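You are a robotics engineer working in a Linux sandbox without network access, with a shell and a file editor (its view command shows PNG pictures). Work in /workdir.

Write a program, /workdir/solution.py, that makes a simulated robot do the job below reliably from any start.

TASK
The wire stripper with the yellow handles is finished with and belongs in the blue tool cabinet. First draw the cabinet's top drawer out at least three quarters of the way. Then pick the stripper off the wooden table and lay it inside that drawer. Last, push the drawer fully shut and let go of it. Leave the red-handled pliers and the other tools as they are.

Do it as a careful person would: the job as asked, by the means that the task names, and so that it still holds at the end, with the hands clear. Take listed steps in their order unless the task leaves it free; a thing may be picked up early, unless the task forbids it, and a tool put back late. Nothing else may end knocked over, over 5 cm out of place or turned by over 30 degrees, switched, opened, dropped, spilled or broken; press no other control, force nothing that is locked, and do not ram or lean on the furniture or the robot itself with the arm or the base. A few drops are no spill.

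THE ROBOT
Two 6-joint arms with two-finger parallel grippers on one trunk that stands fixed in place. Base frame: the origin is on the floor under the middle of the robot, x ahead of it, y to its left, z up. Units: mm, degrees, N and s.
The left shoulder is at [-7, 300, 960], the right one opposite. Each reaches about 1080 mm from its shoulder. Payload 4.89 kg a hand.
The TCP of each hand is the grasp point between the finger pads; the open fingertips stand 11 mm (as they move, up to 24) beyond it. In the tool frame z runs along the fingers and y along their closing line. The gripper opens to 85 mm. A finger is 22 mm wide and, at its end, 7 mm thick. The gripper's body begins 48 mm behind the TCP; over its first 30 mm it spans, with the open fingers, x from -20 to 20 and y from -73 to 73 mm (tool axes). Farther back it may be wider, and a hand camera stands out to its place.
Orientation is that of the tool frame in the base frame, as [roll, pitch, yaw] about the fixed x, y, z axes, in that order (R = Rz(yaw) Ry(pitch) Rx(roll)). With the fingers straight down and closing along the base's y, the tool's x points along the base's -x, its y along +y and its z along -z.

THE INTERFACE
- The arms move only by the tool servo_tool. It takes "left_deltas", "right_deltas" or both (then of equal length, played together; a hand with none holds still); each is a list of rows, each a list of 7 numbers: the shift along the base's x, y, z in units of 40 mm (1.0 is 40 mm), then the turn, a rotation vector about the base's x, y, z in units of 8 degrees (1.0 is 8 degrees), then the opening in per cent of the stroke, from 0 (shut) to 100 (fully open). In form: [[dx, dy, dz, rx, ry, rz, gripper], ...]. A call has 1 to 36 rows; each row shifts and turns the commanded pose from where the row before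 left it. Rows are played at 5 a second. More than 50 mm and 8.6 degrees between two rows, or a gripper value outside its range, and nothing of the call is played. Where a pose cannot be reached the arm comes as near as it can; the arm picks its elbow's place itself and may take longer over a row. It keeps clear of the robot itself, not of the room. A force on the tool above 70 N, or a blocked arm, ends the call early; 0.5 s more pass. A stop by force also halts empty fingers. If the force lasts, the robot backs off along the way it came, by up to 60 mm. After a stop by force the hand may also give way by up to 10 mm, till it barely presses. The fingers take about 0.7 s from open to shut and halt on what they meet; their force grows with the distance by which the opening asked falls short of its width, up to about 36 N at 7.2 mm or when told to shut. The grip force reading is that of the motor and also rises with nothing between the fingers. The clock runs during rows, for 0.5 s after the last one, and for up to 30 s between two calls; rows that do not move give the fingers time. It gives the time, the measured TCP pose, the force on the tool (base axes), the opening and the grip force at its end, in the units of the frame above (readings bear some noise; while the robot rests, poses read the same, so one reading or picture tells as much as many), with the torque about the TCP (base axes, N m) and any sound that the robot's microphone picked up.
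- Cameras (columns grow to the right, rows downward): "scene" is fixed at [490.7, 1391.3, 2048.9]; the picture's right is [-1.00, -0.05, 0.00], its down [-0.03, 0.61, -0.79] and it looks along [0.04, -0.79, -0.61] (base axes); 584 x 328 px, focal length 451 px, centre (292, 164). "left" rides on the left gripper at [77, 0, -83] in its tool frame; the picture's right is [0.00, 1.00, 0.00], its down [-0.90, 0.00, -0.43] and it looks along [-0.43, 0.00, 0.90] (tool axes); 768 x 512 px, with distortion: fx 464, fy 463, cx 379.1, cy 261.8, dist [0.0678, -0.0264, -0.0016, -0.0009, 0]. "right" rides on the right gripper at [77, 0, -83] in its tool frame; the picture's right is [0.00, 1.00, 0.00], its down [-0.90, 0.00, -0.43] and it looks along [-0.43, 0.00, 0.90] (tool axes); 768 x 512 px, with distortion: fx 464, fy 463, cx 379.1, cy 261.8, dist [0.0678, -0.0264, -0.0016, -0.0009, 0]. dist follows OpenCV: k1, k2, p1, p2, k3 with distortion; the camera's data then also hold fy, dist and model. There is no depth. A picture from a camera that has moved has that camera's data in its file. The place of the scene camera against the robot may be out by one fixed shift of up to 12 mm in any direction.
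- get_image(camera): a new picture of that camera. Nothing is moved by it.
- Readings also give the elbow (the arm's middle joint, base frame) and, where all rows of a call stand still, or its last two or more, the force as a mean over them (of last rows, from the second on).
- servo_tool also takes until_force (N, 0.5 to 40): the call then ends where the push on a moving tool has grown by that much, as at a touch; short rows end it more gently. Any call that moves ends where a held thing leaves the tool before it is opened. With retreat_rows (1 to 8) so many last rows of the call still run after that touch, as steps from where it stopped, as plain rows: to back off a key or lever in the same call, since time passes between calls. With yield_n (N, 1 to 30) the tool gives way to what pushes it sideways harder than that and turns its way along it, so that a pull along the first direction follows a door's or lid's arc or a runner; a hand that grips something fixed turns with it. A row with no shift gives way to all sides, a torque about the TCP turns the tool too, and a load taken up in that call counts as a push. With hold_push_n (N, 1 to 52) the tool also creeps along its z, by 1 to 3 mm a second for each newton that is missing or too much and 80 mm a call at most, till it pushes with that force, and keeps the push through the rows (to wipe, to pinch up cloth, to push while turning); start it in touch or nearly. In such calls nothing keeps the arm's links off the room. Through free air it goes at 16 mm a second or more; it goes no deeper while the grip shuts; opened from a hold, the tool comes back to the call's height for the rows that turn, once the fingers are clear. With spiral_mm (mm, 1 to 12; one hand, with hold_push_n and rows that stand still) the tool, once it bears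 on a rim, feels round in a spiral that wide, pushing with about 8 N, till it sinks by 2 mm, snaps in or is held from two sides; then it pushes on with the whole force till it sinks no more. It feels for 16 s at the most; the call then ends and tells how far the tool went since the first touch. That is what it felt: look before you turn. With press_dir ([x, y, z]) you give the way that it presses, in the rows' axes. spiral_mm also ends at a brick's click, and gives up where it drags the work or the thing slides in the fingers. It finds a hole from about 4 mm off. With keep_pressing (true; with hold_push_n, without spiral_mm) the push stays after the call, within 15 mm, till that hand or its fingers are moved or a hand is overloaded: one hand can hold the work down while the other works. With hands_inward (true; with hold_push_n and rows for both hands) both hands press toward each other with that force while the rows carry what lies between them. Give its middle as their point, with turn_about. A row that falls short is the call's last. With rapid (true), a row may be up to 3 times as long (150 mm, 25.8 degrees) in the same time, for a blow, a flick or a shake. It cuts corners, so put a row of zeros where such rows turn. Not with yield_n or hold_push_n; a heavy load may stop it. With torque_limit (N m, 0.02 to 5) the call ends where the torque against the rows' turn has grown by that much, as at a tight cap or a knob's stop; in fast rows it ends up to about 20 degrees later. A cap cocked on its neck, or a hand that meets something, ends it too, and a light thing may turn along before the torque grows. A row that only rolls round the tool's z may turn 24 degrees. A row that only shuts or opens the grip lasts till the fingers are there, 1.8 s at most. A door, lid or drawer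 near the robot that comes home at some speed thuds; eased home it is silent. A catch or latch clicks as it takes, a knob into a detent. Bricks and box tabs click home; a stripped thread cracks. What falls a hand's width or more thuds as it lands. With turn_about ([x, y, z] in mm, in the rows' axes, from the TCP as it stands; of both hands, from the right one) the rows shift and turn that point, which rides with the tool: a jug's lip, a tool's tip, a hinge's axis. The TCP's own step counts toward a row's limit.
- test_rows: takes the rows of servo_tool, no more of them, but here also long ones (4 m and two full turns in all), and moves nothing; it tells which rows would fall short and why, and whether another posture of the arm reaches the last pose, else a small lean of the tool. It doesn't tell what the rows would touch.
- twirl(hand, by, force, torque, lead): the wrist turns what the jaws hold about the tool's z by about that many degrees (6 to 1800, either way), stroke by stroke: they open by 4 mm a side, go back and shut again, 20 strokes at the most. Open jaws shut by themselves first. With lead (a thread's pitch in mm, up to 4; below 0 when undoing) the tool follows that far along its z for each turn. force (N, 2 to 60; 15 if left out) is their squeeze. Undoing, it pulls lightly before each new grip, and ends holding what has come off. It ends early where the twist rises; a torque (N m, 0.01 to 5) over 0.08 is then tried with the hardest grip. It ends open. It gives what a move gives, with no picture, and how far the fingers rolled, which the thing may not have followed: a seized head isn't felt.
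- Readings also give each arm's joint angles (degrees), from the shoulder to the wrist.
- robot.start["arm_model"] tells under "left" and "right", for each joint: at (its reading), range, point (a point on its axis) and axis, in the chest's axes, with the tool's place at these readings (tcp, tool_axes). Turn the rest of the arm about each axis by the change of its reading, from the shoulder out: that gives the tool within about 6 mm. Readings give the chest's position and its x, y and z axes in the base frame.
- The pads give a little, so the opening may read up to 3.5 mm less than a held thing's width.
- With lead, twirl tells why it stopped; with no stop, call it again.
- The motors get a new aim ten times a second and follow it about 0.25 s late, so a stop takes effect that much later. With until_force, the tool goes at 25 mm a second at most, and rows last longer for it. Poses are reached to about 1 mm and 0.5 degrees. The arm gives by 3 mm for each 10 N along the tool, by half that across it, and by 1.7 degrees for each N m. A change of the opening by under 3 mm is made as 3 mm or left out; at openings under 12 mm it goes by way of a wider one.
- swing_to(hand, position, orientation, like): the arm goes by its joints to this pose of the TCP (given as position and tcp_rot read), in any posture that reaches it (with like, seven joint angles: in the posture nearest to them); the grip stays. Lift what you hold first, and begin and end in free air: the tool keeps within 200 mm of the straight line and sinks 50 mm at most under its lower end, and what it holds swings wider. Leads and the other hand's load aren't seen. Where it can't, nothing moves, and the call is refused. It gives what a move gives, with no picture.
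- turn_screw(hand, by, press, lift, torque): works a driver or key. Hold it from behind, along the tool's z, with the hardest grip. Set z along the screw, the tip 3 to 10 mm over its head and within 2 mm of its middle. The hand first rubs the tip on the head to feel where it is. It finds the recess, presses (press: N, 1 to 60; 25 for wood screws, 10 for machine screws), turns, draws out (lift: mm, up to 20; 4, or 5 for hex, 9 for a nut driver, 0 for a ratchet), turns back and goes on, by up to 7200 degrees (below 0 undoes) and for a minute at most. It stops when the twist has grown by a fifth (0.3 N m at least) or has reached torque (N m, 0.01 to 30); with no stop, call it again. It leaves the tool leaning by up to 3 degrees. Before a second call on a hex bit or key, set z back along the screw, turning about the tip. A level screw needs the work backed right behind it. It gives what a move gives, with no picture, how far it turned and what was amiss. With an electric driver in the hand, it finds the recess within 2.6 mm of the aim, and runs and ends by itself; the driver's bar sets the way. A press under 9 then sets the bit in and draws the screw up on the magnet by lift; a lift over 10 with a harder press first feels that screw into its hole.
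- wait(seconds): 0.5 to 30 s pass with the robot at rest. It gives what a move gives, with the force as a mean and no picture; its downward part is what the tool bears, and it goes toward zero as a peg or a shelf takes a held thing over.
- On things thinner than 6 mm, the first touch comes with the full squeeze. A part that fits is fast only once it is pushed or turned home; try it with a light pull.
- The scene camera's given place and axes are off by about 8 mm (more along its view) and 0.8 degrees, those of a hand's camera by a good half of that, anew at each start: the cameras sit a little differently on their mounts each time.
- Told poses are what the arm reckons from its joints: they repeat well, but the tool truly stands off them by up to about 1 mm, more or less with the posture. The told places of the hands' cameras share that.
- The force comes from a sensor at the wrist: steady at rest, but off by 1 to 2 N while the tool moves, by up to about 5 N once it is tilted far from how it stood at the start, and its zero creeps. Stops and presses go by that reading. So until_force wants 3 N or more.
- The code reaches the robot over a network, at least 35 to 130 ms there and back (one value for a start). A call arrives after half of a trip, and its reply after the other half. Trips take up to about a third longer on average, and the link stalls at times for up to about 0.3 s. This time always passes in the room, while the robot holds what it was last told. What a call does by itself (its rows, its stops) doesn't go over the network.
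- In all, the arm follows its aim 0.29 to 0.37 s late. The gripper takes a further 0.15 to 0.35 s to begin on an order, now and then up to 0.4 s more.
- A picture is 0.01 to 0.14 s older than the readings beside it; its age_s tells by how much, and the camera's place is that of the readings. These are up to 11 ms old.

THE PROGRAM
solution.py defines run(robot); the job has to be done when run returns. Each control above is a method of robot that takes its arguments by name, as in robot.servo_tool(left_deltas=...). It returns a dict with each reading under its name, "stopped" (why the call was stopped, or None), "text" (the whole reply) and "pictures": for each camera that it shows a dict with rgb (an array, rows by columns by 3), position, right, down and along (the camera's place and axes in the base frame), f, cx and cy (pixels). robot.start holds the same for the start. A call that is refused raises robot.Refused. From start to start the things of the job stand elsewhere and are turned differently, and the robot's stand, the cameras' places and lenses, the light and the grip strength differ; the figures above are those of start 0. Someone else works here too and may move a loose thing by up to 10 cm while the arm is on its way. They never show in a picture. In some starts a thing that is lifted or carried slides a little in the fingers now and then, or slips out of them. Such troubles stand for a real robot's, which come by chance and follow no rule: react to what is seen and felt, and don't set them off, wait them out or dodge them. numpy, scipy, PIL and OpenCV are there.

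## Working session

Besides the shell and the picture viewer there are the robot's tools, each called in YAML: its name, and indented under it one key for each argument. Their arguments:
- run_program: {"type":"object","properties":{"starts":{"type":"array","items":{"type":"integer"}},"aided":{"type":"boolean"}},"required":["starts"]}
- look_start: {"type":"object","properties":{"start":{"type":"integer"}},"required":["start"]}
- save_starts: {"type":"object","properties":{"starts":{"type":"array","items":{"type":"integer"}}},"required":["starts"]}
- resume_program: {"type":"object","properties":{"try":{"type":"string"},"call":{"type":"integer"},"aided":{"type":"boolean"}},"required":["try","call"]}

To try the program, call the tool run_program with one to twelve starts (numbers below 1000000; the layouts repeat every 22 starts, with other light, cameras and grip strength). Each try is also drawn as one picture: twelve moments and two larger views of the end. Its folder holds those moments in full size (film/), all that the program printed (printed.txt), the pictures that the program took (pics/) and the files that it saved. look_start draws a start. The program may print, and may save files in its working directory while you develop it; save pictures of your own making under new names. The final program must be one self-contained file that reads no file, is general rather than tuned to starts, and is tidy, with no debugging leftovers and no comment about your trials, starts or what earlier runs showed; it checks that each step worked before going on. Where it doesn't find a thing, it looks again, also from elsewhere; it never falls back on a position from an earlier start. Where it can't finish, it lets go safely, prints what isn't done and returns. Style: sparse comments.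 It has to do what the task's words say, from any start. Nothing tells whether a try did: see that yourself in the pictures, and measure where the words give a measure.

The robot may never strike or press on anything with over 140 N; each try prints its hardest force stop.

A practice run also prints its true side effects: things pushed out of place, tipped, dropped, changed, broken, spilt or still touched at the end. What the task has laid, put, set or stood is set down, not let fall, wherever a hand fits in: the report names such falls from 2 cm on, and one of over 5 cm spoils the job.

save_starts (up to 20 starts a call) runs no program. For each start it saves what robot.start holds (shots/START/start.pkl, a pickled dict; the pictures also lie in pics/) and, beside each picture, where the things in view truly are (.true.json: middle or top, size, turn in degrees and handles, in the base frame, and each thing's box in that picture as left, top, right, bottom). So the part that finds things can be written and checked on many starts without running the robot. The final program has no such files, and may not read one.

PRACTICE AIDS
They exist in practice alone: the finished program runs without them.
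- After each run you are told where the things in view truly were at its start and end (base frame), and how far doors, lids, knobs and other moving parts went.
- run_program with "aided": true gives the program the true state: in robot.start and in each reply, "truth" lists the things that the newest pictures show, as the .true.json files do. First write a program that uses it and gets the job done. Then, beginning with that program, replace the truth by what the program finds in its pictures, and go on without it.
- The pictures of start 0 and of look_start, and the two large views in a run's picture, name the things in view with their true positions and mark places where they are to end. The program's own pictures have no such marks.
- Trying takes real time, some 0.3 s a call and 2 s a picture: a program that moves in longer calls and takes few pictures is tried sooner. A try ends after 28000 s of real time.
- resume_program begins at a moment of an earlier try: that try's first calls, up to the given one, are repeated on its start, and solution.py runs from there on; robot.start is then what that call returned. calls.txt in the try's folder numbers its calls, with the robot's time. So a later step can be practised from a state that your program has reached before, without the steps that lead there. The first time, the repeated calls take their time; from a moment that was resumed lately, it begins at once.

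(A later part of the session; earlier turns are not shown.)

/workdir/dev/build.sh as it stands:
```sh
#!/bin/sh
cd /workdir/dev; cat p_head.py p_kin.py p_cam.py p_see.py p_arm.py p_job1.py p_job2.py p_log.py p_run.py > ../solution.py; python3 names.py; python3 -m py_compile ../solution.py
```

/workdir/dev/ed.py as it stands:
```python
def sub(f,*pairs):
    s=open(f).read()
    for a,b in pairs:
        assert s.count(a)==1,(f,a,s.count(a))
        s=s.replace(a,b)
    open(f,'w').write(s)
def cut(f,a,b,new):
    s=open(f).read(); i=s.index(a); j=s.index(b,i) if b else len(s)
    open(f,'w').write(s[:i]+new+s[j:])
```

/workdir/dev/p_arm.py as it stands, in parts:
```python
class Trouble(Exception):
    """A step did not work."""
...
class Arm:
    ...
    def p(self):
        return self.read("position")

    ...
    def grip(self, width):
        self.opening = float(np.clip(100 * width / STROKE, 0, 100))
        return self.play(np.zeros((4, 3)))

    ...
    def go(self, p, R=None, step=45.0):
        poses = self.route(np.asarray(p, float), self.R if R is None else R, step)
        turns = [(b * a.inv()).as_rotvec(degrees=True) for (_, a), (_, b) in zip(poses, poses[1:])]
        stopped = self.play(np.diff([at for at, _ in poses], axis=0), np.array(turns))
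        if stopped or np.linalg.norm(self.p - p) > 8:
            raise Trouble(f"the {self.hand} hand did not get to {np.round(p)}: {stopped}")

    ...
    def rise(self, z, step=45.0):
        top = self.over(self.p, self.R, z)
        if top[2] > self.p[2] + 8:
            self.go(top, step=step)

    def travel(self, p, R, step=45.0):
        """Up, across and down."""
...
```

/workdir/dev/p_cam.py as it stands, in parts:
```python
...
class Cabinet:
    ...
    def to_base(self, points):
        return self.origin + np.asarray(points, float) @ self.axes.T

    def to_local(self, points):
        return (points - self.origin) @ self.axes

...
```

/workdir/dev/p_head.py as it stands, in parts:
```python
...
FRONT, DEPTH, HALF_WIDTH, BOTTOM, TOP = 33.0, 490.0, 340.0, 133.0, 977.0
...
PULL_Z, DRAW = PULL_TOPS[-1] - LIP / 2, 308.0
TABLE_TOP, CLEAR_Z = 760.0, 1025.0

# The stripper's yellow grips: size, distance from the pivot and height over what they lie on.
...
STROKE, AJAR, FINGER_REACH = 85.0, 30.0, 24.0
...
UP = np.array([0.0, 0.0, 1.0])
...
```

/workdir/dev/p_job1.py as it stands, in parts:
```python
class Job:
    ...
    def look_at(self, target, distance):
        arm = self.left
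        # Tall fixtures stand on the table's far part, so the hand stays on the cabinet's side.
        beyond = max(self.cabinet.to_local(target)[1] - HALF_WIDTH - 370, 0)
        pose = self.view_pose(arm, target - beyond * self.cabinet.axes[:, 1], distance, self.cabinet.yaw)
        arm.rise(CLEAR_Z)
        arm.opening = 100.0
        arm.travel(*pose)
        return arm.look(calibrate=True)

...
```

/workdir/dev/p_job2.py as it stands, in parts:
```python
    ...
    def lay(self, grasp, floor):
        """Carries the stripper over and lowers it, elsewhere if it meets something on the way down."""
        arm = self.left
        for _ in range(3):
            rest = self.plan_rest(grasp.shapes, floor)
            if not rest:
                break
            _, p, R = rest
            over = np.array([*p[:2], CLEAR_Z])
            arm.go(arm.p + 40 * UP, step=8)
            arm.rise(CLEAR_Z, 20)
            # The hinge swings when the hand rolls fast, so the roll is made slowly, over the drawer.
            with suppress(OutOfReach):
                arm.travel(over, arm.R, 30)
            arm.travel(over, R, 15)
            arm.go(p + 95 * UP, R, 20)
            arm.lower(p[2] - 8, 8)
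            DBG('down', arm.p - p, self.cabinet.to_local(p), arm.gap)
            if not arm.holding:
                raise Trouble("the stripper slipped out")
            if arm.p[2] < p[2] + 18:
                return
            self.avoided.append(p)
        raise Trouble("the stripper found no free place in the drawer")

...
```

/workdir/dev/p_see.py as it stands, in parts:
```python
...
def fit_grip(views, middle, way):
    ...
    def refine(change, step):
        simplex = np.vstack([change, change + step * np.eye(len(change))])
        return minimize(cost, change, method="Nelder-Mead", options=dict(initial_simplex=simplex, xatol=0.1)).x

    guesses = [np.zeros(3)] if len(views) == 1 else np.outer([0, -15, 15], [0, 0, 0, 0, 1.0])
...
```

run_program:
  starts: [111,122,123,124,125,126,127,128,129,130,131,133]

```text
start 111: the program ran to its end; ended at 157 s after 75 calls; force stops 0; side effects: stripper on the floor; stripper was dropped, not set down; wire stripper was let fall 89 cm into its place; picture: runs/023_start111/film.png
truly, at the start (base frame, mm): top tool cabinet drawer middle [901.0, -320.0, 872.0], slid to 0.0 (shut 0.0, open 375.0); wire stripper middle [640.0, 215.0, 766.0], turned -165.0 degrees
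truly, at the end (base frame, mm): top tool cabinet drawer middle [594.0, -320.0, 872.0], slid to 307.5 (shut 0.0, open 375.0); wire stripper middle [648.0, 31.0, 6.0], turned 7.0 degrees; top tool cabinet drawer inside top [684.0, -320.0, 852.0], turned -90.0 degrees; medium claw finger middle [537.0, 563.0, 1069.0], turned to 0.0 degrees (shut 26.0, open -9.0); short claw finger middle [676.0, 520.0, 1074.0], turned to 0.0 degrees (shut 26.0, open -9.0); long claw finger middle [646.0, 667.0, 1062.0], turned to 0.0 degrees (shut 26.0, open -9.0); claw hub middle [618.0, 576.0, 956.0], slid to -0.0 (shut -16.0, open 5.0)
truly, parts that move: top tool cabinet drawer slides from 0 (shut) to 375 (open) mm: 0 at the start, 0 to 307.5 on the way, 307.5 at the end; medium claw finger turns from 26 (shut) to -9 (open) degrees: 0 at the start, 0 to 0 on the way, 0 at the end; short claw finger turns from 26 (shut) to -9 (open) degrees: 0 at the start, 0 to 0 on the way, 0 at the end; long claw finger turns from 26 (shut) to -9 (open) degrees: 0 at the start, 0 to 0 on the way, 0 at the end; claw hub slides from -16 (shut) to 5 (open) mm: -0 at the start, -0 to -0 on the way, -0 at the end; stripper handle turns from 7 (shut) to 105 (open) degrees: 90 at the start, 90 to 90.7 on the way, 90.7 at the end; second tool cabinet drawer slides from 0 (shut) to 375 (open) mm: 0 at the start, 0 to 0 on the way, 0 at the end; third tool cabinet drawer slides from 0 (shut) to 375 (open) mm: 0 at the start, 0 to 0 on the way, 0 at the end
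Setback: the left hand did not get to [ 614.  210. 1025.]: stopped in row 11 (left hand): the held thing left the tool; the commanded pose is now the measured one.
Not done: laying the stripper in it, shutting the drawer (the stripper was not found).

start 122: the program ran to its end; ended at 187 s after 73 calls; force stops 0; side effects: none; picture: runs/023_start122/film.png
truly, at the start (base frame, mm): top tool cabinet drawer middle [1001.0, -320.0, 872.0], slid to 0.0 (shut 0.0, open 375.0); wire stripper middle [794.0, 213.0, 766.0], turned -19.0 degrees
truly, at the end (base frame, mm): top tool cabinet drawer middle [1001.0, -320.0, 872.0], slid to -0.0 (shut 0.0, open 375.0); wire stripper middle [1038.0, -226.0, 858.0], turned 6.0 degrees
truly, parts that move: top tool cabinet drawer slides from 0 (shut) to 375 (open) mm: 0 at the start, 0 to 307 on the way, -0 at the end; second tool cabinet drawer slides from 0 (shut) to 375 (open) mm: 0 at the start, 0 to 0 on the way, 0 at the end; third tool cabinet drawer slides from 0 (shut) to 375 (open) mm: 0 at the start, 0 to 0 on the way, 0 at the end; fourth tool cabinet drawer slides from 0 (shut) to 375 (open) mm: 0 at the start, 0 to 0 on the way, 0 at the end; stripper handle turns from 7 (shut) to 105 (open) degrees: 93.2 at the start, 93.2 to 93.9 on the way, 93.9 at the end; claw hub slides from -16 (shut) to 5 (open) mm: -0 at the start, -0 to -0 on the way, -0 at the end; pliers handle turns from 0 (shut) to 48 (open) degrees: 34 at the start, 34 to 34 on the way, 34 at the end; thumb screw turns from -900 (shut) to 540 (open) degrees: 0 at the start, 0 to 0 on the way, 0 at the end
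Done: the stripper lies in the top drawer, which is shut.

start 123: the program ran to its end; ended at 191 s after 72 calls; force stops 0; side effects: none; picture: runs/023_start123/film.png
truly, at the start (base frame, mm): top tool cabinet drawer middle [901.0, -320.0, 872.0], slid to 0.0 (shut 0.0, open 375.0); wire stripper middle [581.0, 212.0, 766.0], turned -129.0 degrees
truly, at the end (base frame, mm): top tool cabinet drawer middle [901.0, -320.0, 872.0], slid to 0.0 (shut 0.0, open 375.0); wire stripper middle [869.0, -212.0, 858.0], turned -29.0 degrees; medium claw finger middle [537.0, 563.0, 1069.0], turned to 0.0 degrees (shut 26.0, open -9.0); short claw finger middle [676.0, 520.0, 1074.0], turned to 0.0 degrees (shut 26.0, open -9.0)
truly, parts that move: top tool cabinet drawer slides from 0 (shut) to 375 (open) mm: 0 at the start, 0 to 306.9 on the way, 0 at the end; medium claw finger turns from 26 (shut) to -9 (open) degrees: 0 at the start, 0 to 0 on the way, 0 at the end; short claw finger turns from 26 (shut) to -9 (open) degrees: 0 at the start, 0 to 0 on the way, 0 at the end; stripper handle turns from 7 (shut) to 105 (open) degrees: 90 at the start, 89.9 to 90 on the way, 89.9 at the end; second tool cabinet drawer slides from 0 (shut) to 375 (open) mm: 0 at the start, 0 to 0 on the way, 0 at the end; third tool cabinet drawer slides from 0 (shut) to 375 (open) mm: 0 at the start, 0 to 0 on the way, 0 at the end; fourth tool cabinet drawer slides from 0 (shut) to 375 (open) mm: 0 at the start, 0 to 0 on the way, 0 at the end; pliers handle turns from 0 (shut) to 48 (open) degrees: 34 at the start, 34 to 34 on the way, 34 at the end
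Done: the stripper lies in the top drawer, which is shut.

start 124: the program ran to its end; ended at 230 s after 97 calls; force stops 0; side effects: none; picture: runs/023_start124/film.png
truly, at the start (base frame, mm): top tool cabinet drawer middle [1001.0, -320.0, 872.0], slid to 0.0 (shut 0.0, open 375.0); wire stripper middle [682.0, 234.0, 766.0], turned 13.0 degrees
truly, at the end (base frame, mm): top tool cabinet drawer middle [1001.0, -320.0, 872.0], slid to -0.0 (shut 0.0, open 375.0); wire stripper middle [955.0, -124.0, 858.0], turned -90.0 degrees; medium claw finger middle [637.0, 563.0, 1069.0], turned to 0.0 degrees (shut 26.0, open -9.0)
truly, parts that move: top tool cabinet drawer slides from 0 (shut) to 375 (open) mm: 0 at the start, 0 to 307.9 on the way, -0 at the end; medium claw finger turns from 26 (shut) to -9 (open) degrees: 0 at the start, 0 to 0 on the way, 0 at the end; second tool cabinet drawer slides from 0 (shut) to 375 (open) mm: 0 at the start, 0 to 0 on the way, 0 at the end; third tool cabinet drawer slides from 0 (shut) to 375 (open) mm: 0 at the start, 0 to 0 on the way, 0 at the end; fourth tool cabinet drawer slides from 0 (shut) to 375 (open) mm: 0 at the start, 0 to 0 on the way, 0 at the end; short claw finger turns from 26 (shut) to -9 (open) degrees: 0 at the start, 0 to 0 on the way, 0 at the end; claw hub slides from -16 (shut) to 5 (open) mm: -0 at the start, -0 to -0 on the way, -0 at the end; stripper handle turns from 7 (shut) to 105 (open) degrees: 90 at the start, 89.7 to 90.4 on the way, 90.4 at the end
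solution.py:198: RuntimeWarning: overflow encountered in cast
  uv = self.project(points).astype(np.float32)
Setback: the stripper is not where it was seen.
Done: the stripper lies in the top drawer, which is shut.

start 125: the program ran to its end; ended at 201 s after 72 calls; force stops 0; side effects: none; picture: runs/023_start125/film.png
truly, at the start (base frame, mm): top tool cabinet drawer middle [901.0, -320.0, 872.0], slid to 0.0 (shut 0.0, open 375.0); wire stripper middle [688.0, 209.0, 768.0], turned -150.0 degrees; stripper handle middle [778.0, 167.0, 765.0], turned to 90.0 degrees (shut 7.0, open 105.0); pliers handle middle [599.0, 362.0, 764.0], turned to 34.0 degrees (shut 0.0, open 48.0); plug tail middle [739.0, 312.0, 766.0]; long-nose pliers middle [567.0, 365.0, 765.0], turned 81.0 degrees; ferrite bead middle [765.0, 295.0, 768.0], turned -38.0 degrees; barrel plug middle [717.0, 334.0, 764.0], turned -57.0 degrees
truly, at the end (base frame, mm): top tool cabinet drawer middle [901.0, -320.0, 872.0], slid to -0.0 (shut 0.0, open 375.0); wire stripper middle [874.0, -214.0, 858.0], turned -24.0 degrees; medium claw finger middle [537.0, 563.0, 1069.0], turned to 0.0 degrees (shut 26.0, open -9.0); short claw finger middle [676.0, 520.0, 1074.0], turned to 0.0 degrees (shut 26.0, open -9.0); long claw finger middle [646.0, 667.0, 1062.0], turned to 0.0 degrees (shut 26.0, open -9.0); claw hub middle [618.0, 576.0, 956.0], slid to -0.0 (shut -16.0, open 5.0)
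truly, parts that move: top tool cabinet drawer slides from 0 (shut) to 375 (open) mm: 0 at the start, 0 to 306.6 on the way, -0 at the end; stripper handle turns from 7 (shut) to 105 (open) degrees: 90 at the start, 90 to 90.6 on the way, 90.6 at the end; pliers handle turns from 0 (shut) to 48 (open) degrees: 34 at the start, 34 to 34 on the way, 34 at the end; short claw finger turns from 26 (shut) to -9 (open) degrees: 0 at the start, 0 to 0 on the way, 0 at the end; long claw finger turns from 26 (shut) to -9 (open) degrees: 0 at the start, 0 to 0 on the way, 0 at the end; claw hub slides from -16 (shut) to 5 (open) mm: -0 at the start, -0 to -0 on the way, -0 at the end; second tool cabinet drawer slides from 0 (shut) to 375 (open) mm: 0 at the start, 0 to 0 on the way, 0 at the end; third tool cabinet drawer slides from 0 (shut) to 375 (open) mm: 0 at the start, 0 to 0 on the way, 0 at the end
Done: the stripper lies in the top drawer, which is shut.

start 126: the program ran to its end; ended at 192 s after 73 calls; force stops 0; side effects: none; picture: runs/023_start126/film.png
truly, at the start (base frame, mm): top tool cabinet drawer middle [1001.0, -270.0, 872.0], slid to 0.0 (shut 0.0, open 375.0); wire stripper middle [660.0, 283.0, 766.0], turned -160.0 degrees; stripper handle middle [742.0, 225.0, 765.0], turned to 90.0 degrees (shut 7.0, open 105.0)
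truly, at the end (base frame, mm): top tool cabinet drawer middle [1001.0, -270.0, 872.0], slid to -0.0 (shut 0.0, open 375.0); wire stripper middle [965.0, -151.0, 858.0], turned -34.0 degrees; medium claw finger middle [638.0, 613.0, 1069.0], turned to 0.0 degrees (shut 26.0, open -9.0)
truly, parts that move: top tool cabinet drawer slides from 0 (shut) to 375 (open) mm: 0 at the start, 0 to 306.7 on the way, -0 at the end; stripper handle turns from 7 (shut) to 105 (open) degrees: 90 at the start, 89.8 to 90 on the way, 89.8 at the end; medium claw finger turns from 26 (shut) to -9 (open) degrees: 0 at the start, 0 to 0 on the way, 0 at the end; second tool cabinet drawer slides from 0 (shut) to 375 (open) mm: 0 at the start, 0 to 0 on the way, 0 at the end; third tool cabinet drawer slides from 0 (shut) to 375 (open) mm: 0 at the start, 0 to 0 on the way, 0 at the end; fourth tool cabinet drawer slides from 0 (shut) to 375 (open) mm: 0 at the start, 0 to 0 on the way, 0 at the end; short claw finger turns from 26 (shut) to -9 (open) degrees: 0 at the start, 0 to 0 on the way, 0 at the end; pliers handle turns from 0 (shut) to 48 (open) degrees: 34 at the start, 34 to 34 on the way, 34 at the end
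Done: the stripper lies in the top drawer, which is shut.

start 127: the program ran to its end; ended at 183 s after 71 calls; force stops 0; side effects: none; picture: runs/023_start127/film.png
truly, at the start (base frame, mm): top tool cabinet drawer middle [901.0, -320.0, 872.0], slid to 0.0 (shut 0.0, open 375.0); wire stripper middle [665.0, 199.0, 766.0], turned 4.0 degrees
truly, at the end (base frame, mm): top tool cabinet drawer middle [901.0, -320.0, 872.0], slid to -0.0 (shut 0.0, open 375.0); wire stripper middle [866.0, -202.0, 858.0], turned -34.0 degrees; medium claw finger middle [537.0, 563.0, 1069.0], turned to 0.0 degrees (shut 26.0, open -9.0)
truly, parts that move: top tool cabinet drawer slides from 0 (shut) to 375 (open) mm: 0 at the start, 0 to 306.7 on the way, -0 at the end; medium claw finger turns from 26 (shut) to -9 (open) degrees: 0 at the start, 0 to 0 on the way, 0 at the end; second tool cabinet drawer slides from 0 (shut) to 375 (open) mm: 0 at the start, 0 to 0 on the way, 0 at the end; stripper handle turns from 7 (shut) to 105 (open) degrees: 90 at the start, 89.3 to 90 on the way, 89.3 at the end; third tool cabinet drawer slides from 0 (shut) to 375 (open) mm: 0 at the start, 0 to 0 on the way, 0 at the end; fourth tool cabinet drawer slides from 0 (shut) to 375 (open) mm: 0 at the start, 0 to 0 on the way, 0 at the end; pliers handle turns from 0 (shut) to 48 (open) degrees: 34 at the start, 34 to 34 on the way, 34 at the end; claw hub slides from -16 (shut) to 5 (open) mm: -0 at the start, -0 to -0 on the way, -0 at the end
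Done: the stripper lies in the top drawer, which is shut.

start 128: the program ran to its end; ended at 178 s after 72 calls; force stops 0; side effects: none; picture: runs/023_start128/film.png
truly, at the start (base frame, mm): top tool cabinet drawer middle [951.0, -270.0, 872.0], slid to 0.0 (shut 0.0, open 375.0); wire stripper middle [646.0, 273.0, 766.0], turned 6.0 degrees; stripper handle middle [580.0, 348.0, 766.0], turned to 90.0 degrees (shut 7.0, open 105.0)
truly, at the end (base frame, mm): top tool cabinet drawer middle [951.0, -270.0, 872.0], slid to 0.0 (shut 0.0, open 375.0); wire stripper middle [927.0, -171.0, 858.0], turned -19.0 degrees; medium claw finger middle [587.0, 613.0, 1069.0], turned to 0.0 degrees (shut 26.0, open -9.0); short claw finger middle [726.0, 570.0, 1074.0], turned to 0.0 degrees (shut 26.0, open -9.0)
truly, parts that move: top tool cabinet drawer slides from 0 (shut) to 375 (open) mm: 0 at the start, 0 to 307.2 on the way, 0 at the end; stripper handle turns from 7 (shut) to 105 (open) degrees: 90 at the start, 90 to 91.3 on the way, 91.2 at the end; medium claw finger turns from 26 (shut) to -9 (open) degrees: 0 at the start, 0 to 0 on the way, 0 at the end; short claw finger turns from 26 (shut) to -9 (open) degrees: 0 at the start, 0 to 0 on the way, 0 at the end; second tool cabinet drawer slides from 0 (shut) to 375 (open) mm: 0 at the start, 0 to 0 on the way, 0 at the end; third tool cabinet drawer slides from 0 (shut) to 375 (open) mm: 0 at the start, 0 to 0 on the way, 0 at the end; fourth tool cabinet drawer slides from 0 (shut) to 375 (open) mm: 0 at the start, 0 to 0 on the way, 0 at the end; claw hub slides from -16 (shut) to 5 (open) mm: -0 at the start, -0 to -0 on the way, -0 at the end
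Done: the stripper lies in the top drawer, which is shut.

start 129: the program ran to its end; ended at 196 s after 72 calls; force stops 0; side effects: none; picture: runs/023_start129/film.png
truly, at the start (base frame, mm): top tool cabinet drawer middle [751.0, -320.0, 872.0], slid to 0.0 (shut 0.0, open 375.0); wire stripper middle [419.0, 225.0, 766.0], turned -157.0 degrees; second tool cabinet drawer middle [751.0, -320.0, 779.0], slid to 0.0 (shut 0.0, open 375.0); stripper handle middle [504.0, 173.0, 765.0], turned to 90.0 degrees (shut 7.0, open 105.0)
truly, at the end (base frame, mm): top tool cabinet drawer middle [751.0, -320.0, 872.0], slid to 0.0 (shut 0.0, open 375.0); wire stripper middle [712.0, -197.0, 858.0], turned -34.0 degrees; medium claw finger middle [387.0, 563.0, 1069.0], turned to 0.0 degrees (shut 26.0, open -9.0); short claw finger middle [526.0, 520.0, 1074.0], turned to 0.0 degrees (shut 26.0, open -9.0); long claw finger middle [496.0, 667.0, 1062.0], turned to 0.0 degrees (shut 26.0, open -9.0); claw hub middle [468.0, 576.0, 956.0], slid to -0.0 (shut -16.0, open 5.0)
truly, parts that move: top tool cabinet drawer slides from 0 (shut) to 375 (open) mm: 0 at the start, 0 to 307.6 on the way, 0 at the end; second tool cabinet drawer slides from 0 (shut) to 375 (open) mm: 0 at the start, 0 to 0 on the way, 0 at the end; stripper handle turns from 7 (shut) to 105 (open) degrees: 90 at the start, 90 to 91.4 on the way, 91.3 at the end; medium claw finger turns from 26 (shut) to -9 (open) degrees: 0 at the start, 0 to 0 on the way, 0 at the end; short claw finger turns from 26 (shut) to -9 (open) degrees: 0 at the start, 0 to 0 on the way, 0 at the end; long claw finger turns from 26 (shut) to -9 (open) degrees: 0 at the start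, 0 to 0 on the way, 0 at the end; claw hub slides from -16 (shut) to 5 (open) mm: -0 at the start, -0 to -0 on the way, -0 at the end; third tool cabinet drawer slides from 0 (shut) to 375 (open) mm: 0 at the start, 0 to 0 on the way, 0 at the end
Done: the stripper lies in the top drawer, which is shut.

start 130: the program ran to its end; ended at 202 s after 73 calls; force stops 0; side effects: none; picture: runs/023_start130/film.png
truly, at the start (base frame, mm): top tool cabinet drawer middle [901.0, -320.0, 872.0], slid to 0.0 (shut 0.0, open 375.0); wire stripper middle [621.0, 254.0, 766.0], turned -177.0 degrees; stripper handle middle [683.0, 176.0, 765.0], turned to 90.0 degrees (shut 7.0, open 105.0)
truly, at the end (base frame, mm): top tool cabinet drawer middle [901.0, -320.0, 872.0], slid to 0.0 (shut 0.0, open 375.0); wire stripper middle [928.0, -227.0, 858.0], turned 4.0 degrees
truly, parts that move: top tool cabinet drawer slides from 0 (shut) to 375 (open) mm: 0 at the start, 0 to 307.4 on the way, 0 at the end; stripper handle turns from 7 (shut) to 105 (open) degrees: 90 at the start, 90 to 90 on the way, 90 at the end; second tool cabinet drawer slides from 0 (shut) to 375 (open) mm: 0 at the start, 0 to 0 on the way, 0 at the end; third tool cabinet drawer slides from 0 (shut) to 375 (open) mm: 0 at the start, 0 to 0 on the way, 0 at the end; fourth tool cabinet drawer slides from 0 (shut) to 375 (open) mm: 0 at the start, 0 to 0 on the way, 0 at the end; pliers handle turns from 0 (shut) to 48 (open) degrees: 34 at the start, 34 to 34 on the way, 34 at the end; thumb screw turns from -900 (shut) to 540 (open) degrees: 0 at the start, 0 to 0 on the way, 0 at the end; sliding jaw slides from -8 (shut) to 4 (open) mm: 0 at the start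, 0 to 0 on the way, 0 at the end
Done: the stripper lies in the top drawer, which is shut.

start 131: the program ran to its end; ended at 244 s after 101 calls; force stops 0; side effects: none; picture: runs/023_start131/film.png
truly, at the start (base frame, mm): top tool cabinet drawer middle [901.0, -370.0, 872.0], slid to 0.0 (shut 0.0, open 375.0); wire stripper middle [668.0, 171.0, 768.0], turned 61.0 degrees; stripper handle middle [569.0, 160.0, 766.0], turned to 90.1 degrees (shut 7.0, open 105.0)
truly, at the end (base frame, mm): top tool cabinet drawer middle [901.0, -370.0, 872.0], slid to -0.0 (shut 0.0, open 375.0); wire stripper middle [850.0, -243.0, 858.0], turned -45.0 degrees; medium claw finger middle [538.0, 513.0, 1069.0], turned to 0.0 degrees (shut 26.0, open -9.0); short claw finger middle [676.0, 470.0, 1074.0], turned to 0.0 degrees (shut 26.0, open -9.0)
truly, parts that move: top tool cabinet drawer slides from 0 (shut) to 375 (open) mm: 0 at the start, 0 to 307 on the way, -0 at the end; stripper handle turns from 7 (shut) to 105 (open) degrees: 90.1 at the start, 90.1 to 92.2 on the way, 92.1 at the end; medium claw finger turns from 26 (shut) to -9 (open) degrees: 0 at the start, 0 to 0 on the way, 0 at the end; short claw finger turns from 26 (shut) to -9 (open) degrees: 0 at the start, 0 to 0 on the way, 0 at the end; second tool cabinet drawer slides from 0 (shut) to 375 (open) mm: 0 at the start, 0 to 0 on the way, 0 at the end; third tool cabinet drawer slides from 0 (shut) to 375 (open) mm: 0 at the start, 0 to 0 on the way, 0 at the end; fourth tool cabinet drawer slides from 0 (shut) to 375 (open) mm: 0 at the start, 0 to 0 on the way, 0 at the end; pliers handle turns from 0 (shut) to 48 (open) degrees: 34 at the start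, 34 to 34 on the way, 34 at the end
Setback: the left hand did not get to [570. 160. 824.]: stopped in row 6 (left hand): the held thing left the tool; the commanded pose is now the measured one.
Done: the stripper lies in the top drawer, which is shut.

start 133: the program ran to its end; ended at 194 s after 72 calls; force stops 0; side effects: none; picture: runs/023_start133/film.png
truly, at the start (base frame, mm): top tool cabinet drawer middle [901.0, -320.0, 872.0], slid to 0.0 (shut 0.0, open 375.0); wire stripper middle [640.0, 215.0, 766.0], turned -165.0 degrees
truly, at the end (base frame, mm): top tool cabinet drawer middle [901.0, -320.0, 872.0], slid to 0.0 (shut 0.0, open 375.0); wire stripper middle [864.0, -200.0, 858.0], turned -35.0 degrees
truly, parts that move: top tool cabinet drawer slides from 0 (shut) to 375 (open) mm: 0 at the start, 0 to 307.2 on the way, 0 at the end; stripper handle turns from 7 (shut) to 105 (open) degrees: 90 at the start, 90 to 90.9 on the way, 90.9 at the end; second tool cabinet drawer slides from 0 (shut) to 375 (open) mm: 0 at the start, 0 to 0 on the way, 0 at the end; third tool cabinet drawer slides from 0 (shut) to 375 (open) mm: 0 at the start, 0 to 0 on the way, 0 at the end; fourth tool cabinet drawer slides from 0 (shut) to 375 (open) mm: 0 at the start, 0 to 0 on the way, 0 at the end; pliers handle turns from 0 (shut) to 48 (open) degrees: 34 at the start, 34 to 34 on the way, 34 at the end; thumb screw turns from -900 (shut) to 540 (open) degrees: 0 at the start, 0 to 0 on the way, 0 at the end; wallet flap turns from 0 (shut) to 178 (open) degrees: -0 at the start, -0 to -0 on the way, -0 at the end
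Done: the stripper lies in the top drawer, which is shut.
```

```bash
cd /workdir/runs/023_start111; sed -n 34,50p calls.txt | tr '\n' ';'; ls film pics/*.png | tr '\n' ' '; cat /workdir/dev/p_test.py
```

```text
34 76.6 s get_image;35 84.8 s servo_tool;36 86.7 s servo_tool;37 88.7 s servo_tool;38 88.8 s get_image;39 89.8 s servo_tool;40 92.8 s servo_tool;41 95.6 s servo_tool;42 97.5 s servo_tool;43 100.0 s servo_tool;44 102.7 s servo_tool;45 104.8 s servo_tool;46 106.8 s servo_tool;47 112.7 s servo_tool;48 112.8 s get_image;49 114.7 s servo_tool;50 114.8 s get_image;pics/000_left.png pics/000_right.png pics/000_scene.png pics/005_left.png pics/028_left.png pics/030_left.png pics/032_left.png pics/033_scene.png pics/035_left.png pics/039_left.png pics/041_left.png pics/044_left.png pics/049_left.png pics/063_left.png pics/065_left.png pics/067_left.png pics/070_left.png pics/071_scene.png pics/073_left.png pics/075_left.png pics/078_left.png pics/080_left.png pics/082_left.png pics/085_left.png pics/087_left.png pics/089_left.png pics/092_left.png  film: 00_0s.png 01_15s.png 02_27s.png 03_41s.png 04_57s.png 05_71s.png 06_93s.png 07_107s.png 08_122s.png 09_131s.png 10_145s.png 11_157s.png 

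DROP = {}
_lay = Job.lay
def lay(self, grasp, floor):
    if DROP.get('done'):
        return _lay(self, grasp, floor)
    DROP['done'] = True
    arm = self.left
    rng = np.random.default_rng(int(abs(self.robot.start['left_position'][0]) * 10))
    _, p, R = self.plan_rest(grasp.shapes, floor)
    start = arm.p
    arm.go(arm.p + 40 * UP, step=8)
    mode = rng.integers(3)
    if mode == 0:
        arm.rise(rng.uniform(860, 1025), 20)
    else:
        arm.rise(CLEAR_Z, 20)
        at = np.array([*p[:2], CLEAR_Z]) + (rng.uniform(0, 0.25) * (start - p) * [1, 1, 0] if mode == 1 else 0)
        arm.travel(at, arm.R, 30)
        if mode == 2:
            arm.travel(at, R, 15)
    print('test release', mode, np.round(self.cabinet.to_local(arm.p)))
    arm.grip(AJAR)
    raise Trouble('test release')
Job.lay = lay
```

View /workdir/runs/023_start111/film.png

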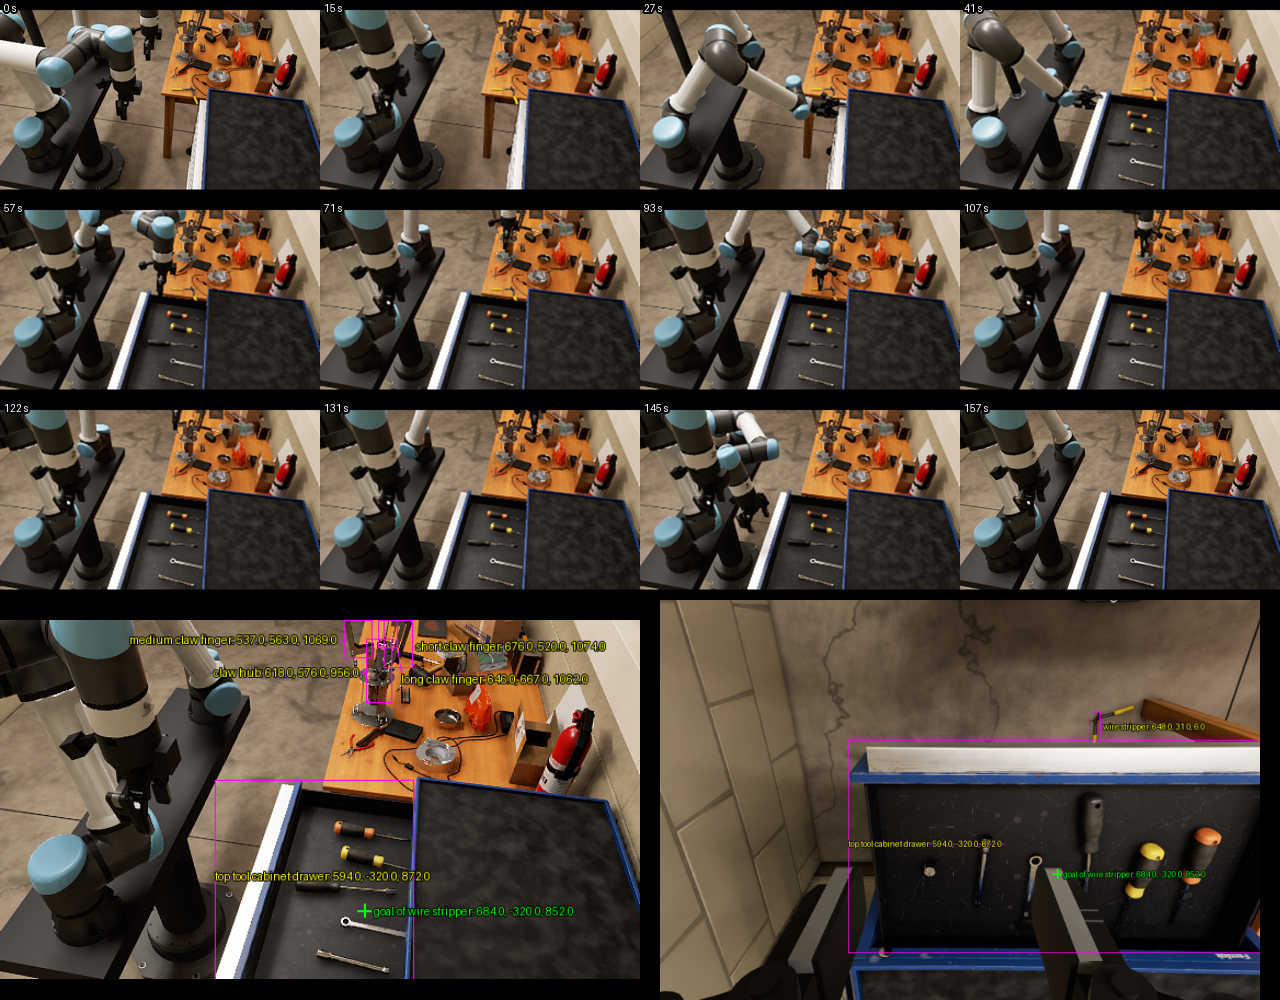

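```bash
cd /workdir; cat > solution.py <<'E'
import numpy as np
def run(robot):
    def show(r):
        print(r['time'], r['left_position'], r['left_finger_gap'], r['left_finger_force'], r['left_contact_force'], r['left_wrist_torque'], r.get('stopped'))
    show(robot.start)
    robot.get_image(camera='left')
    for dz in (0.2, 0.2, 0, 0, 0, 0):
        r = robot.servo_tool(left_deltas=[[0, 0, dz, 0, 0, 0, 0]] * 3 + [[0] * 7] * 3); show(r)
        robot.get_image(camera='left')
E
```

```text
(no output)
```

resume_program:
  try: "023_start111"
  call: 42

```text
start 111: the program ran to its end; ended at 109 s after 13 calls; force stops 0; side effects: stripper is still touched; picture: runs/024_start111/film.png
truly, at the start (base frame, mm): top tool cabinet drawer middle [901.0, -320.0, 872.0], slid to 0.0 (shut 0.0, open 375.0); wire stripper middle [640.0, 215.0, 766.0], turned -165.0 degrees
truly, at the end (base frame, mm): top tool cabinet drawer middle [594.0, -320.0, 872.0], slid to 307.5 (shut 0.0, open 375.0); wire stripper middle [641.0, 214.0, 812.0], turned -166.0 degrees; top tool cabinet drawer inside top [684.0, -320.0, 852.0], turned -90.0 degrees; stripper handle middle [717.0, 149.0, 810.0], turned to 90.7 degrees (shut 7.0, open 105.0); pliers handle middle [599.0, 362.0, 764.0], turned to 34.0 degrees (shut 0.0, open 48.0); ferrite bead middle [765.0, 295.0, 768.0], turned -38.0 degrees; long-nose pliers middle [567.0, 365.0, 765.0], turned 81.0 degrees; adjustable wrench middle [630.0, 440.0, 773.0], turned -122.0 degrees; machined hub middle [845.0, 350.0, 784.0], turned -74.0 degrees; leather wallet middle [737.0, 483.0, 770.0], turned -107.0 degrees; wallet flap middle [737.0, 484.0, 776.0], turned to -0.0 degrees (shut 0.0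, open 178.0); cross screwdriver middle [684.0, -100.0, 867.0], turned 0.0 degrees; adapter cord middle [875.0, 425.0, 764.0]; adapter lead middle [920.0, 394.0, 772.0]; claw hub middle [618.0, 576.0, 956.0], slid to -0.0 (shut -16.0, open 5.0); short claw finger middle [676.0, 520.0, 1074.0], turned to 0.0 degrees (shut 26.0, open -9.0)
truly, parts that move: top tool cabinet drawer slides from 0 (shut) to 375 (open) mm: 0 at the start, 0 to 307.5 on the way, 307.5 at the end; medium claw finger turns from 26 (shut) to -9 (open) degrees: 0 at the start, 0 to 0 on the way, 0 at the end; short claw finger turns from 26 (shut) to -9 (open) degrees: 0 at the start, 0 to 0 on the way, 0 at the end; long claw finger turns from 26 (shut) to -9 (open) degrees: 0 at the start, 0 to 0 on the way, 0 at the end; claw hub slides from -16 (shut) to 5 (open) mm: -0 at the start, -0 to -0 on the way, -0 at the end; stripper handle turns from 7 (shut) to 105 (open) degrees: 90 at the start, 90 to 90.7 on the way, 90.7 at the end; second tool cabinet drawer slides from 0 (shut) to 375 (open) mm: 0 at the start, 0 to 0 on the way, 0 at the end; third tool cabinet drawer slides from 0 (shut) to 375 (open) mm: 0 at the start, 0 to 0 on the way, 0 at the end
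97.5 [613.9, 210.1, 784.3] 14.4 34.1 [-0.6, 0.5, 2.5] [0.13, -0.14, 0.01] None
99.5 [614.2, 210.3, 807.1] 14.4 33.3 [-0.3, -0.3, -0.8] [0.08, -0.01, -0.02] None
101.4 [614.1, 210.2, 831.4] 14.4 34.2 [-0.4, -0.6, -0.6] [0.11, -0.03, -0.01] None
103.4 [614.1, 210.2, 831.4] 14.4 33.7 [-0.5, -0.7, -0.8] [0.13, -0.03, -0.01] None
105.3 [614.1, 210.2, 831.4] 14.4 33.7 [-0.1, -0.5, -0.8] [0.09, 0.01, -0.01] None
107.3 [614.1, 210.2, 831.4] 14.4 33.8 [-0.2, -0.6, -1.1] [0.11, 0.0, -0.01] None
109.2 [614.1, 210.2, 831.4] 14.4 33.8 [0.0, -0.6, -1.3] [0.11, 0.03, -0.01] None
```

```bash
cd /workdir; cp dev/sol_v4.py solution.py; cd runs/024_start111; ls pics/*.png | tail -9 | tr '\n' ' '; python3 - <<'E'
from PIL import Image
import glob
fs=sorted(glob.glob('pics/*_left.png'))[-7:]
im=Image.new('RGB',(768*2,512))
for i,f in enumerate([fs[0],fs[-1]]):
    im.paste(Image.open(f),(i*768,0))
im.save('/workdir/dev/m.png')
E
```

```text
pics/057_left.png pics/060_left.png pics/062_left.png pics/064_left.png pics/067_left.png pics/069_left.png pics/071_left.png 
```

View /workdir/dev/m.png

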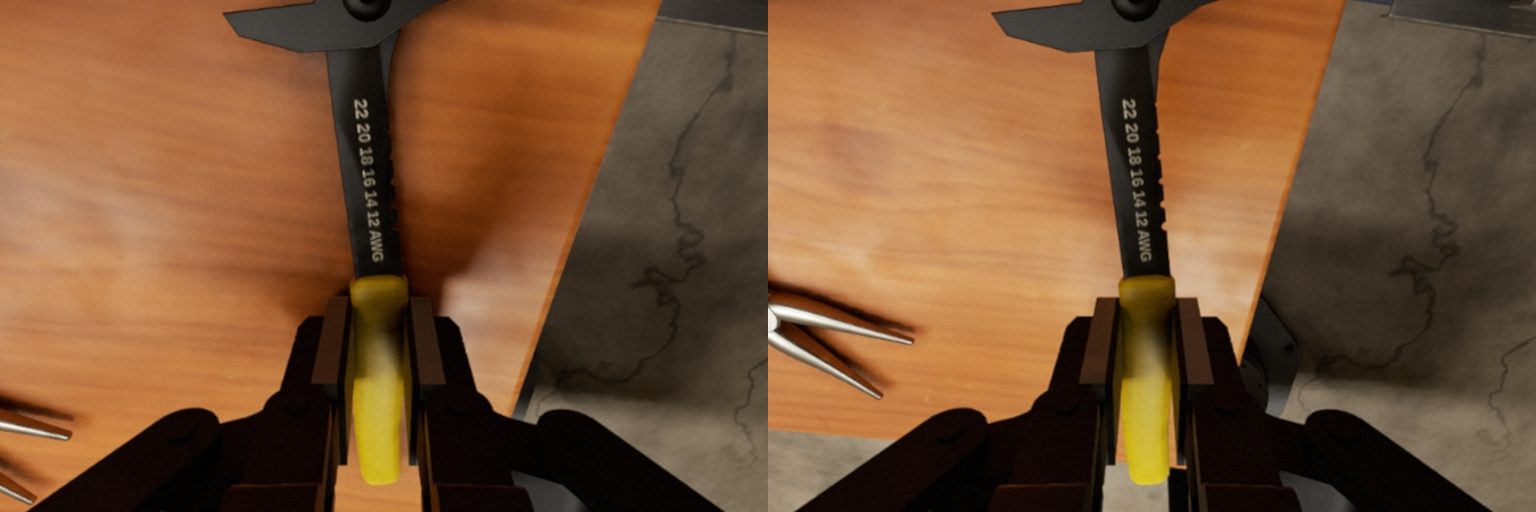

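```bash
cd /workdir/runs/023_start124; ls pics/*.png | tr '\n' ' '; python3 - <<'E'
from PIL import Image
import glob
fs=sorted(glob.glob('pics/*_left.png'))
sel=[fs[i] for i in (6,9,14,17)]
print(sel)
im=Image.new('RGB',(576*2,384*2))
for i,f in enumerate(sel):
    im.paste(Image.open(f).resize((576,384)),((i%2)*576,(i//2)*384))
im.save('/workdir/dev/m.png')
E
```

```text
pics/000_left.png pics/000_right.png pics/000_scene.png pics/005_left.png pics/030_left.png pics/032_left.png pics/034_left.png pics/035_scene.png pics/038_left.png pics/042_left.png pics/044_left.png pics/047_left.png pics/052_left.png pics/059_left.png pics/061_left.png pics/063_left.png pics/067_left.png pics/071_left.png pics/073_left.png pics/075_left.png pics/080_left.png pics/103_left.png pics/105_left.png pics/107_left.png ['pics/042_left.png', 'pics/052_left.png', 'pics/071_left.png', 'pics/080_left.png']
```

View /workdir/dev/m.png

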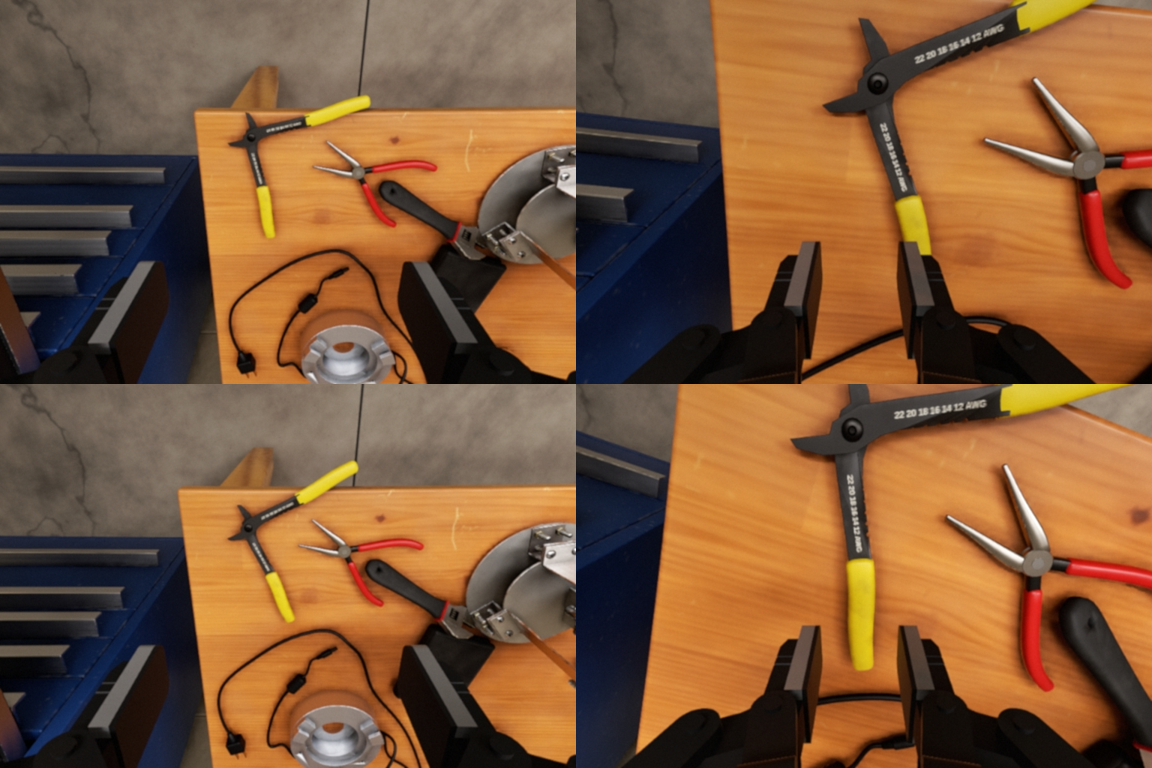

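```bash
cd /workdir/dev; python3 - <<'E'
from ed import *
sub('p_head.py',
('''TABLE_TOP, CLEAR_Z = 760.0, 1025.0
''','''
# The table stands left of the cabinet. The hand keeps short of the tall fixtures beyond TABLE_LIMIT.
TABLE_TOP, TABLE_LIMIT, CLEAR_Z = 760.0, HALF_WIDTH + 330, 1025.0
'''))
sub('p_see.py',
('''        return minimize(cost, change, method="Nelder-Mead", options=dict(initial_simplex=simplex, xatol=0.1)).x
''','''        return minimize(cost, change, method="Nelder-Mead", bounds=[(-80, 80)] * len(change),
                        options=dict(initial_simplex=simplex, xatol=0.1)).x
'''))
sub('p_job1.py',
('''        # Tall fixtures stand on the table's far part, so the hand stays on the cabinet's side.
        beyond = max(self.cabinet.to_local(target)[1] - HALF_WIDTH - 370, 0)
''','''        beyond = max(self.cabinet.to_local(target)[1] - TABLE_LIMIT, 0)
'''))
sub('p_job2.py',
('''    def lay(self, grasp, floor):
''','''    def lift(self):
        """Gently at first, then up and away from the table's edge, so that a fall would end on the table."""
        arm = self.left
        arm.go(arm.p + 40 * UP, step=8)
        if self.cabinet.to_local(arm.p)[1] > HALF_WIDTH:
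            aside = self.cabinet.to_base([0, TABLE_LIMIT, arm.p[2]]) - arm.p
            top = arm.p + aside * 80 / max(np.linalg.norm(aside), 80)
            with suppress(OutOfReach):
                arm.go([*top[:2], CLEAR_Z], step=25)
        arm.rise(CLEAR_Z, 20)

    def lay(self, grasp, floor):
'''),
('''            arm.go(arm.p + 40 * UP, step=8)
            arm.rise(CLEAR_Z, 20)
            # The hinge''','''            self.lift()
            # The hinge'''),
('arm.travel(over, arm.R, 30)','arm.travel(over, arm.R, 40)'))
E
./build.sh
cat > p_test2.py <<'E'

DROP = {}
_lift = Job.lift
def lift(self):
    _lift(self)
    if not DROP:
        DROP['done'] = True
        print('test release', np.round(self.cabinet.to_local(self.left.p)))
        self.left.grip(AJAR)
        raise Trouble('test release')
Job.lift = lift
E
cat p_test2.py >> ../solution.py
```

```text
undefined set() unused set()
long [1017, 1029, 1030]
```

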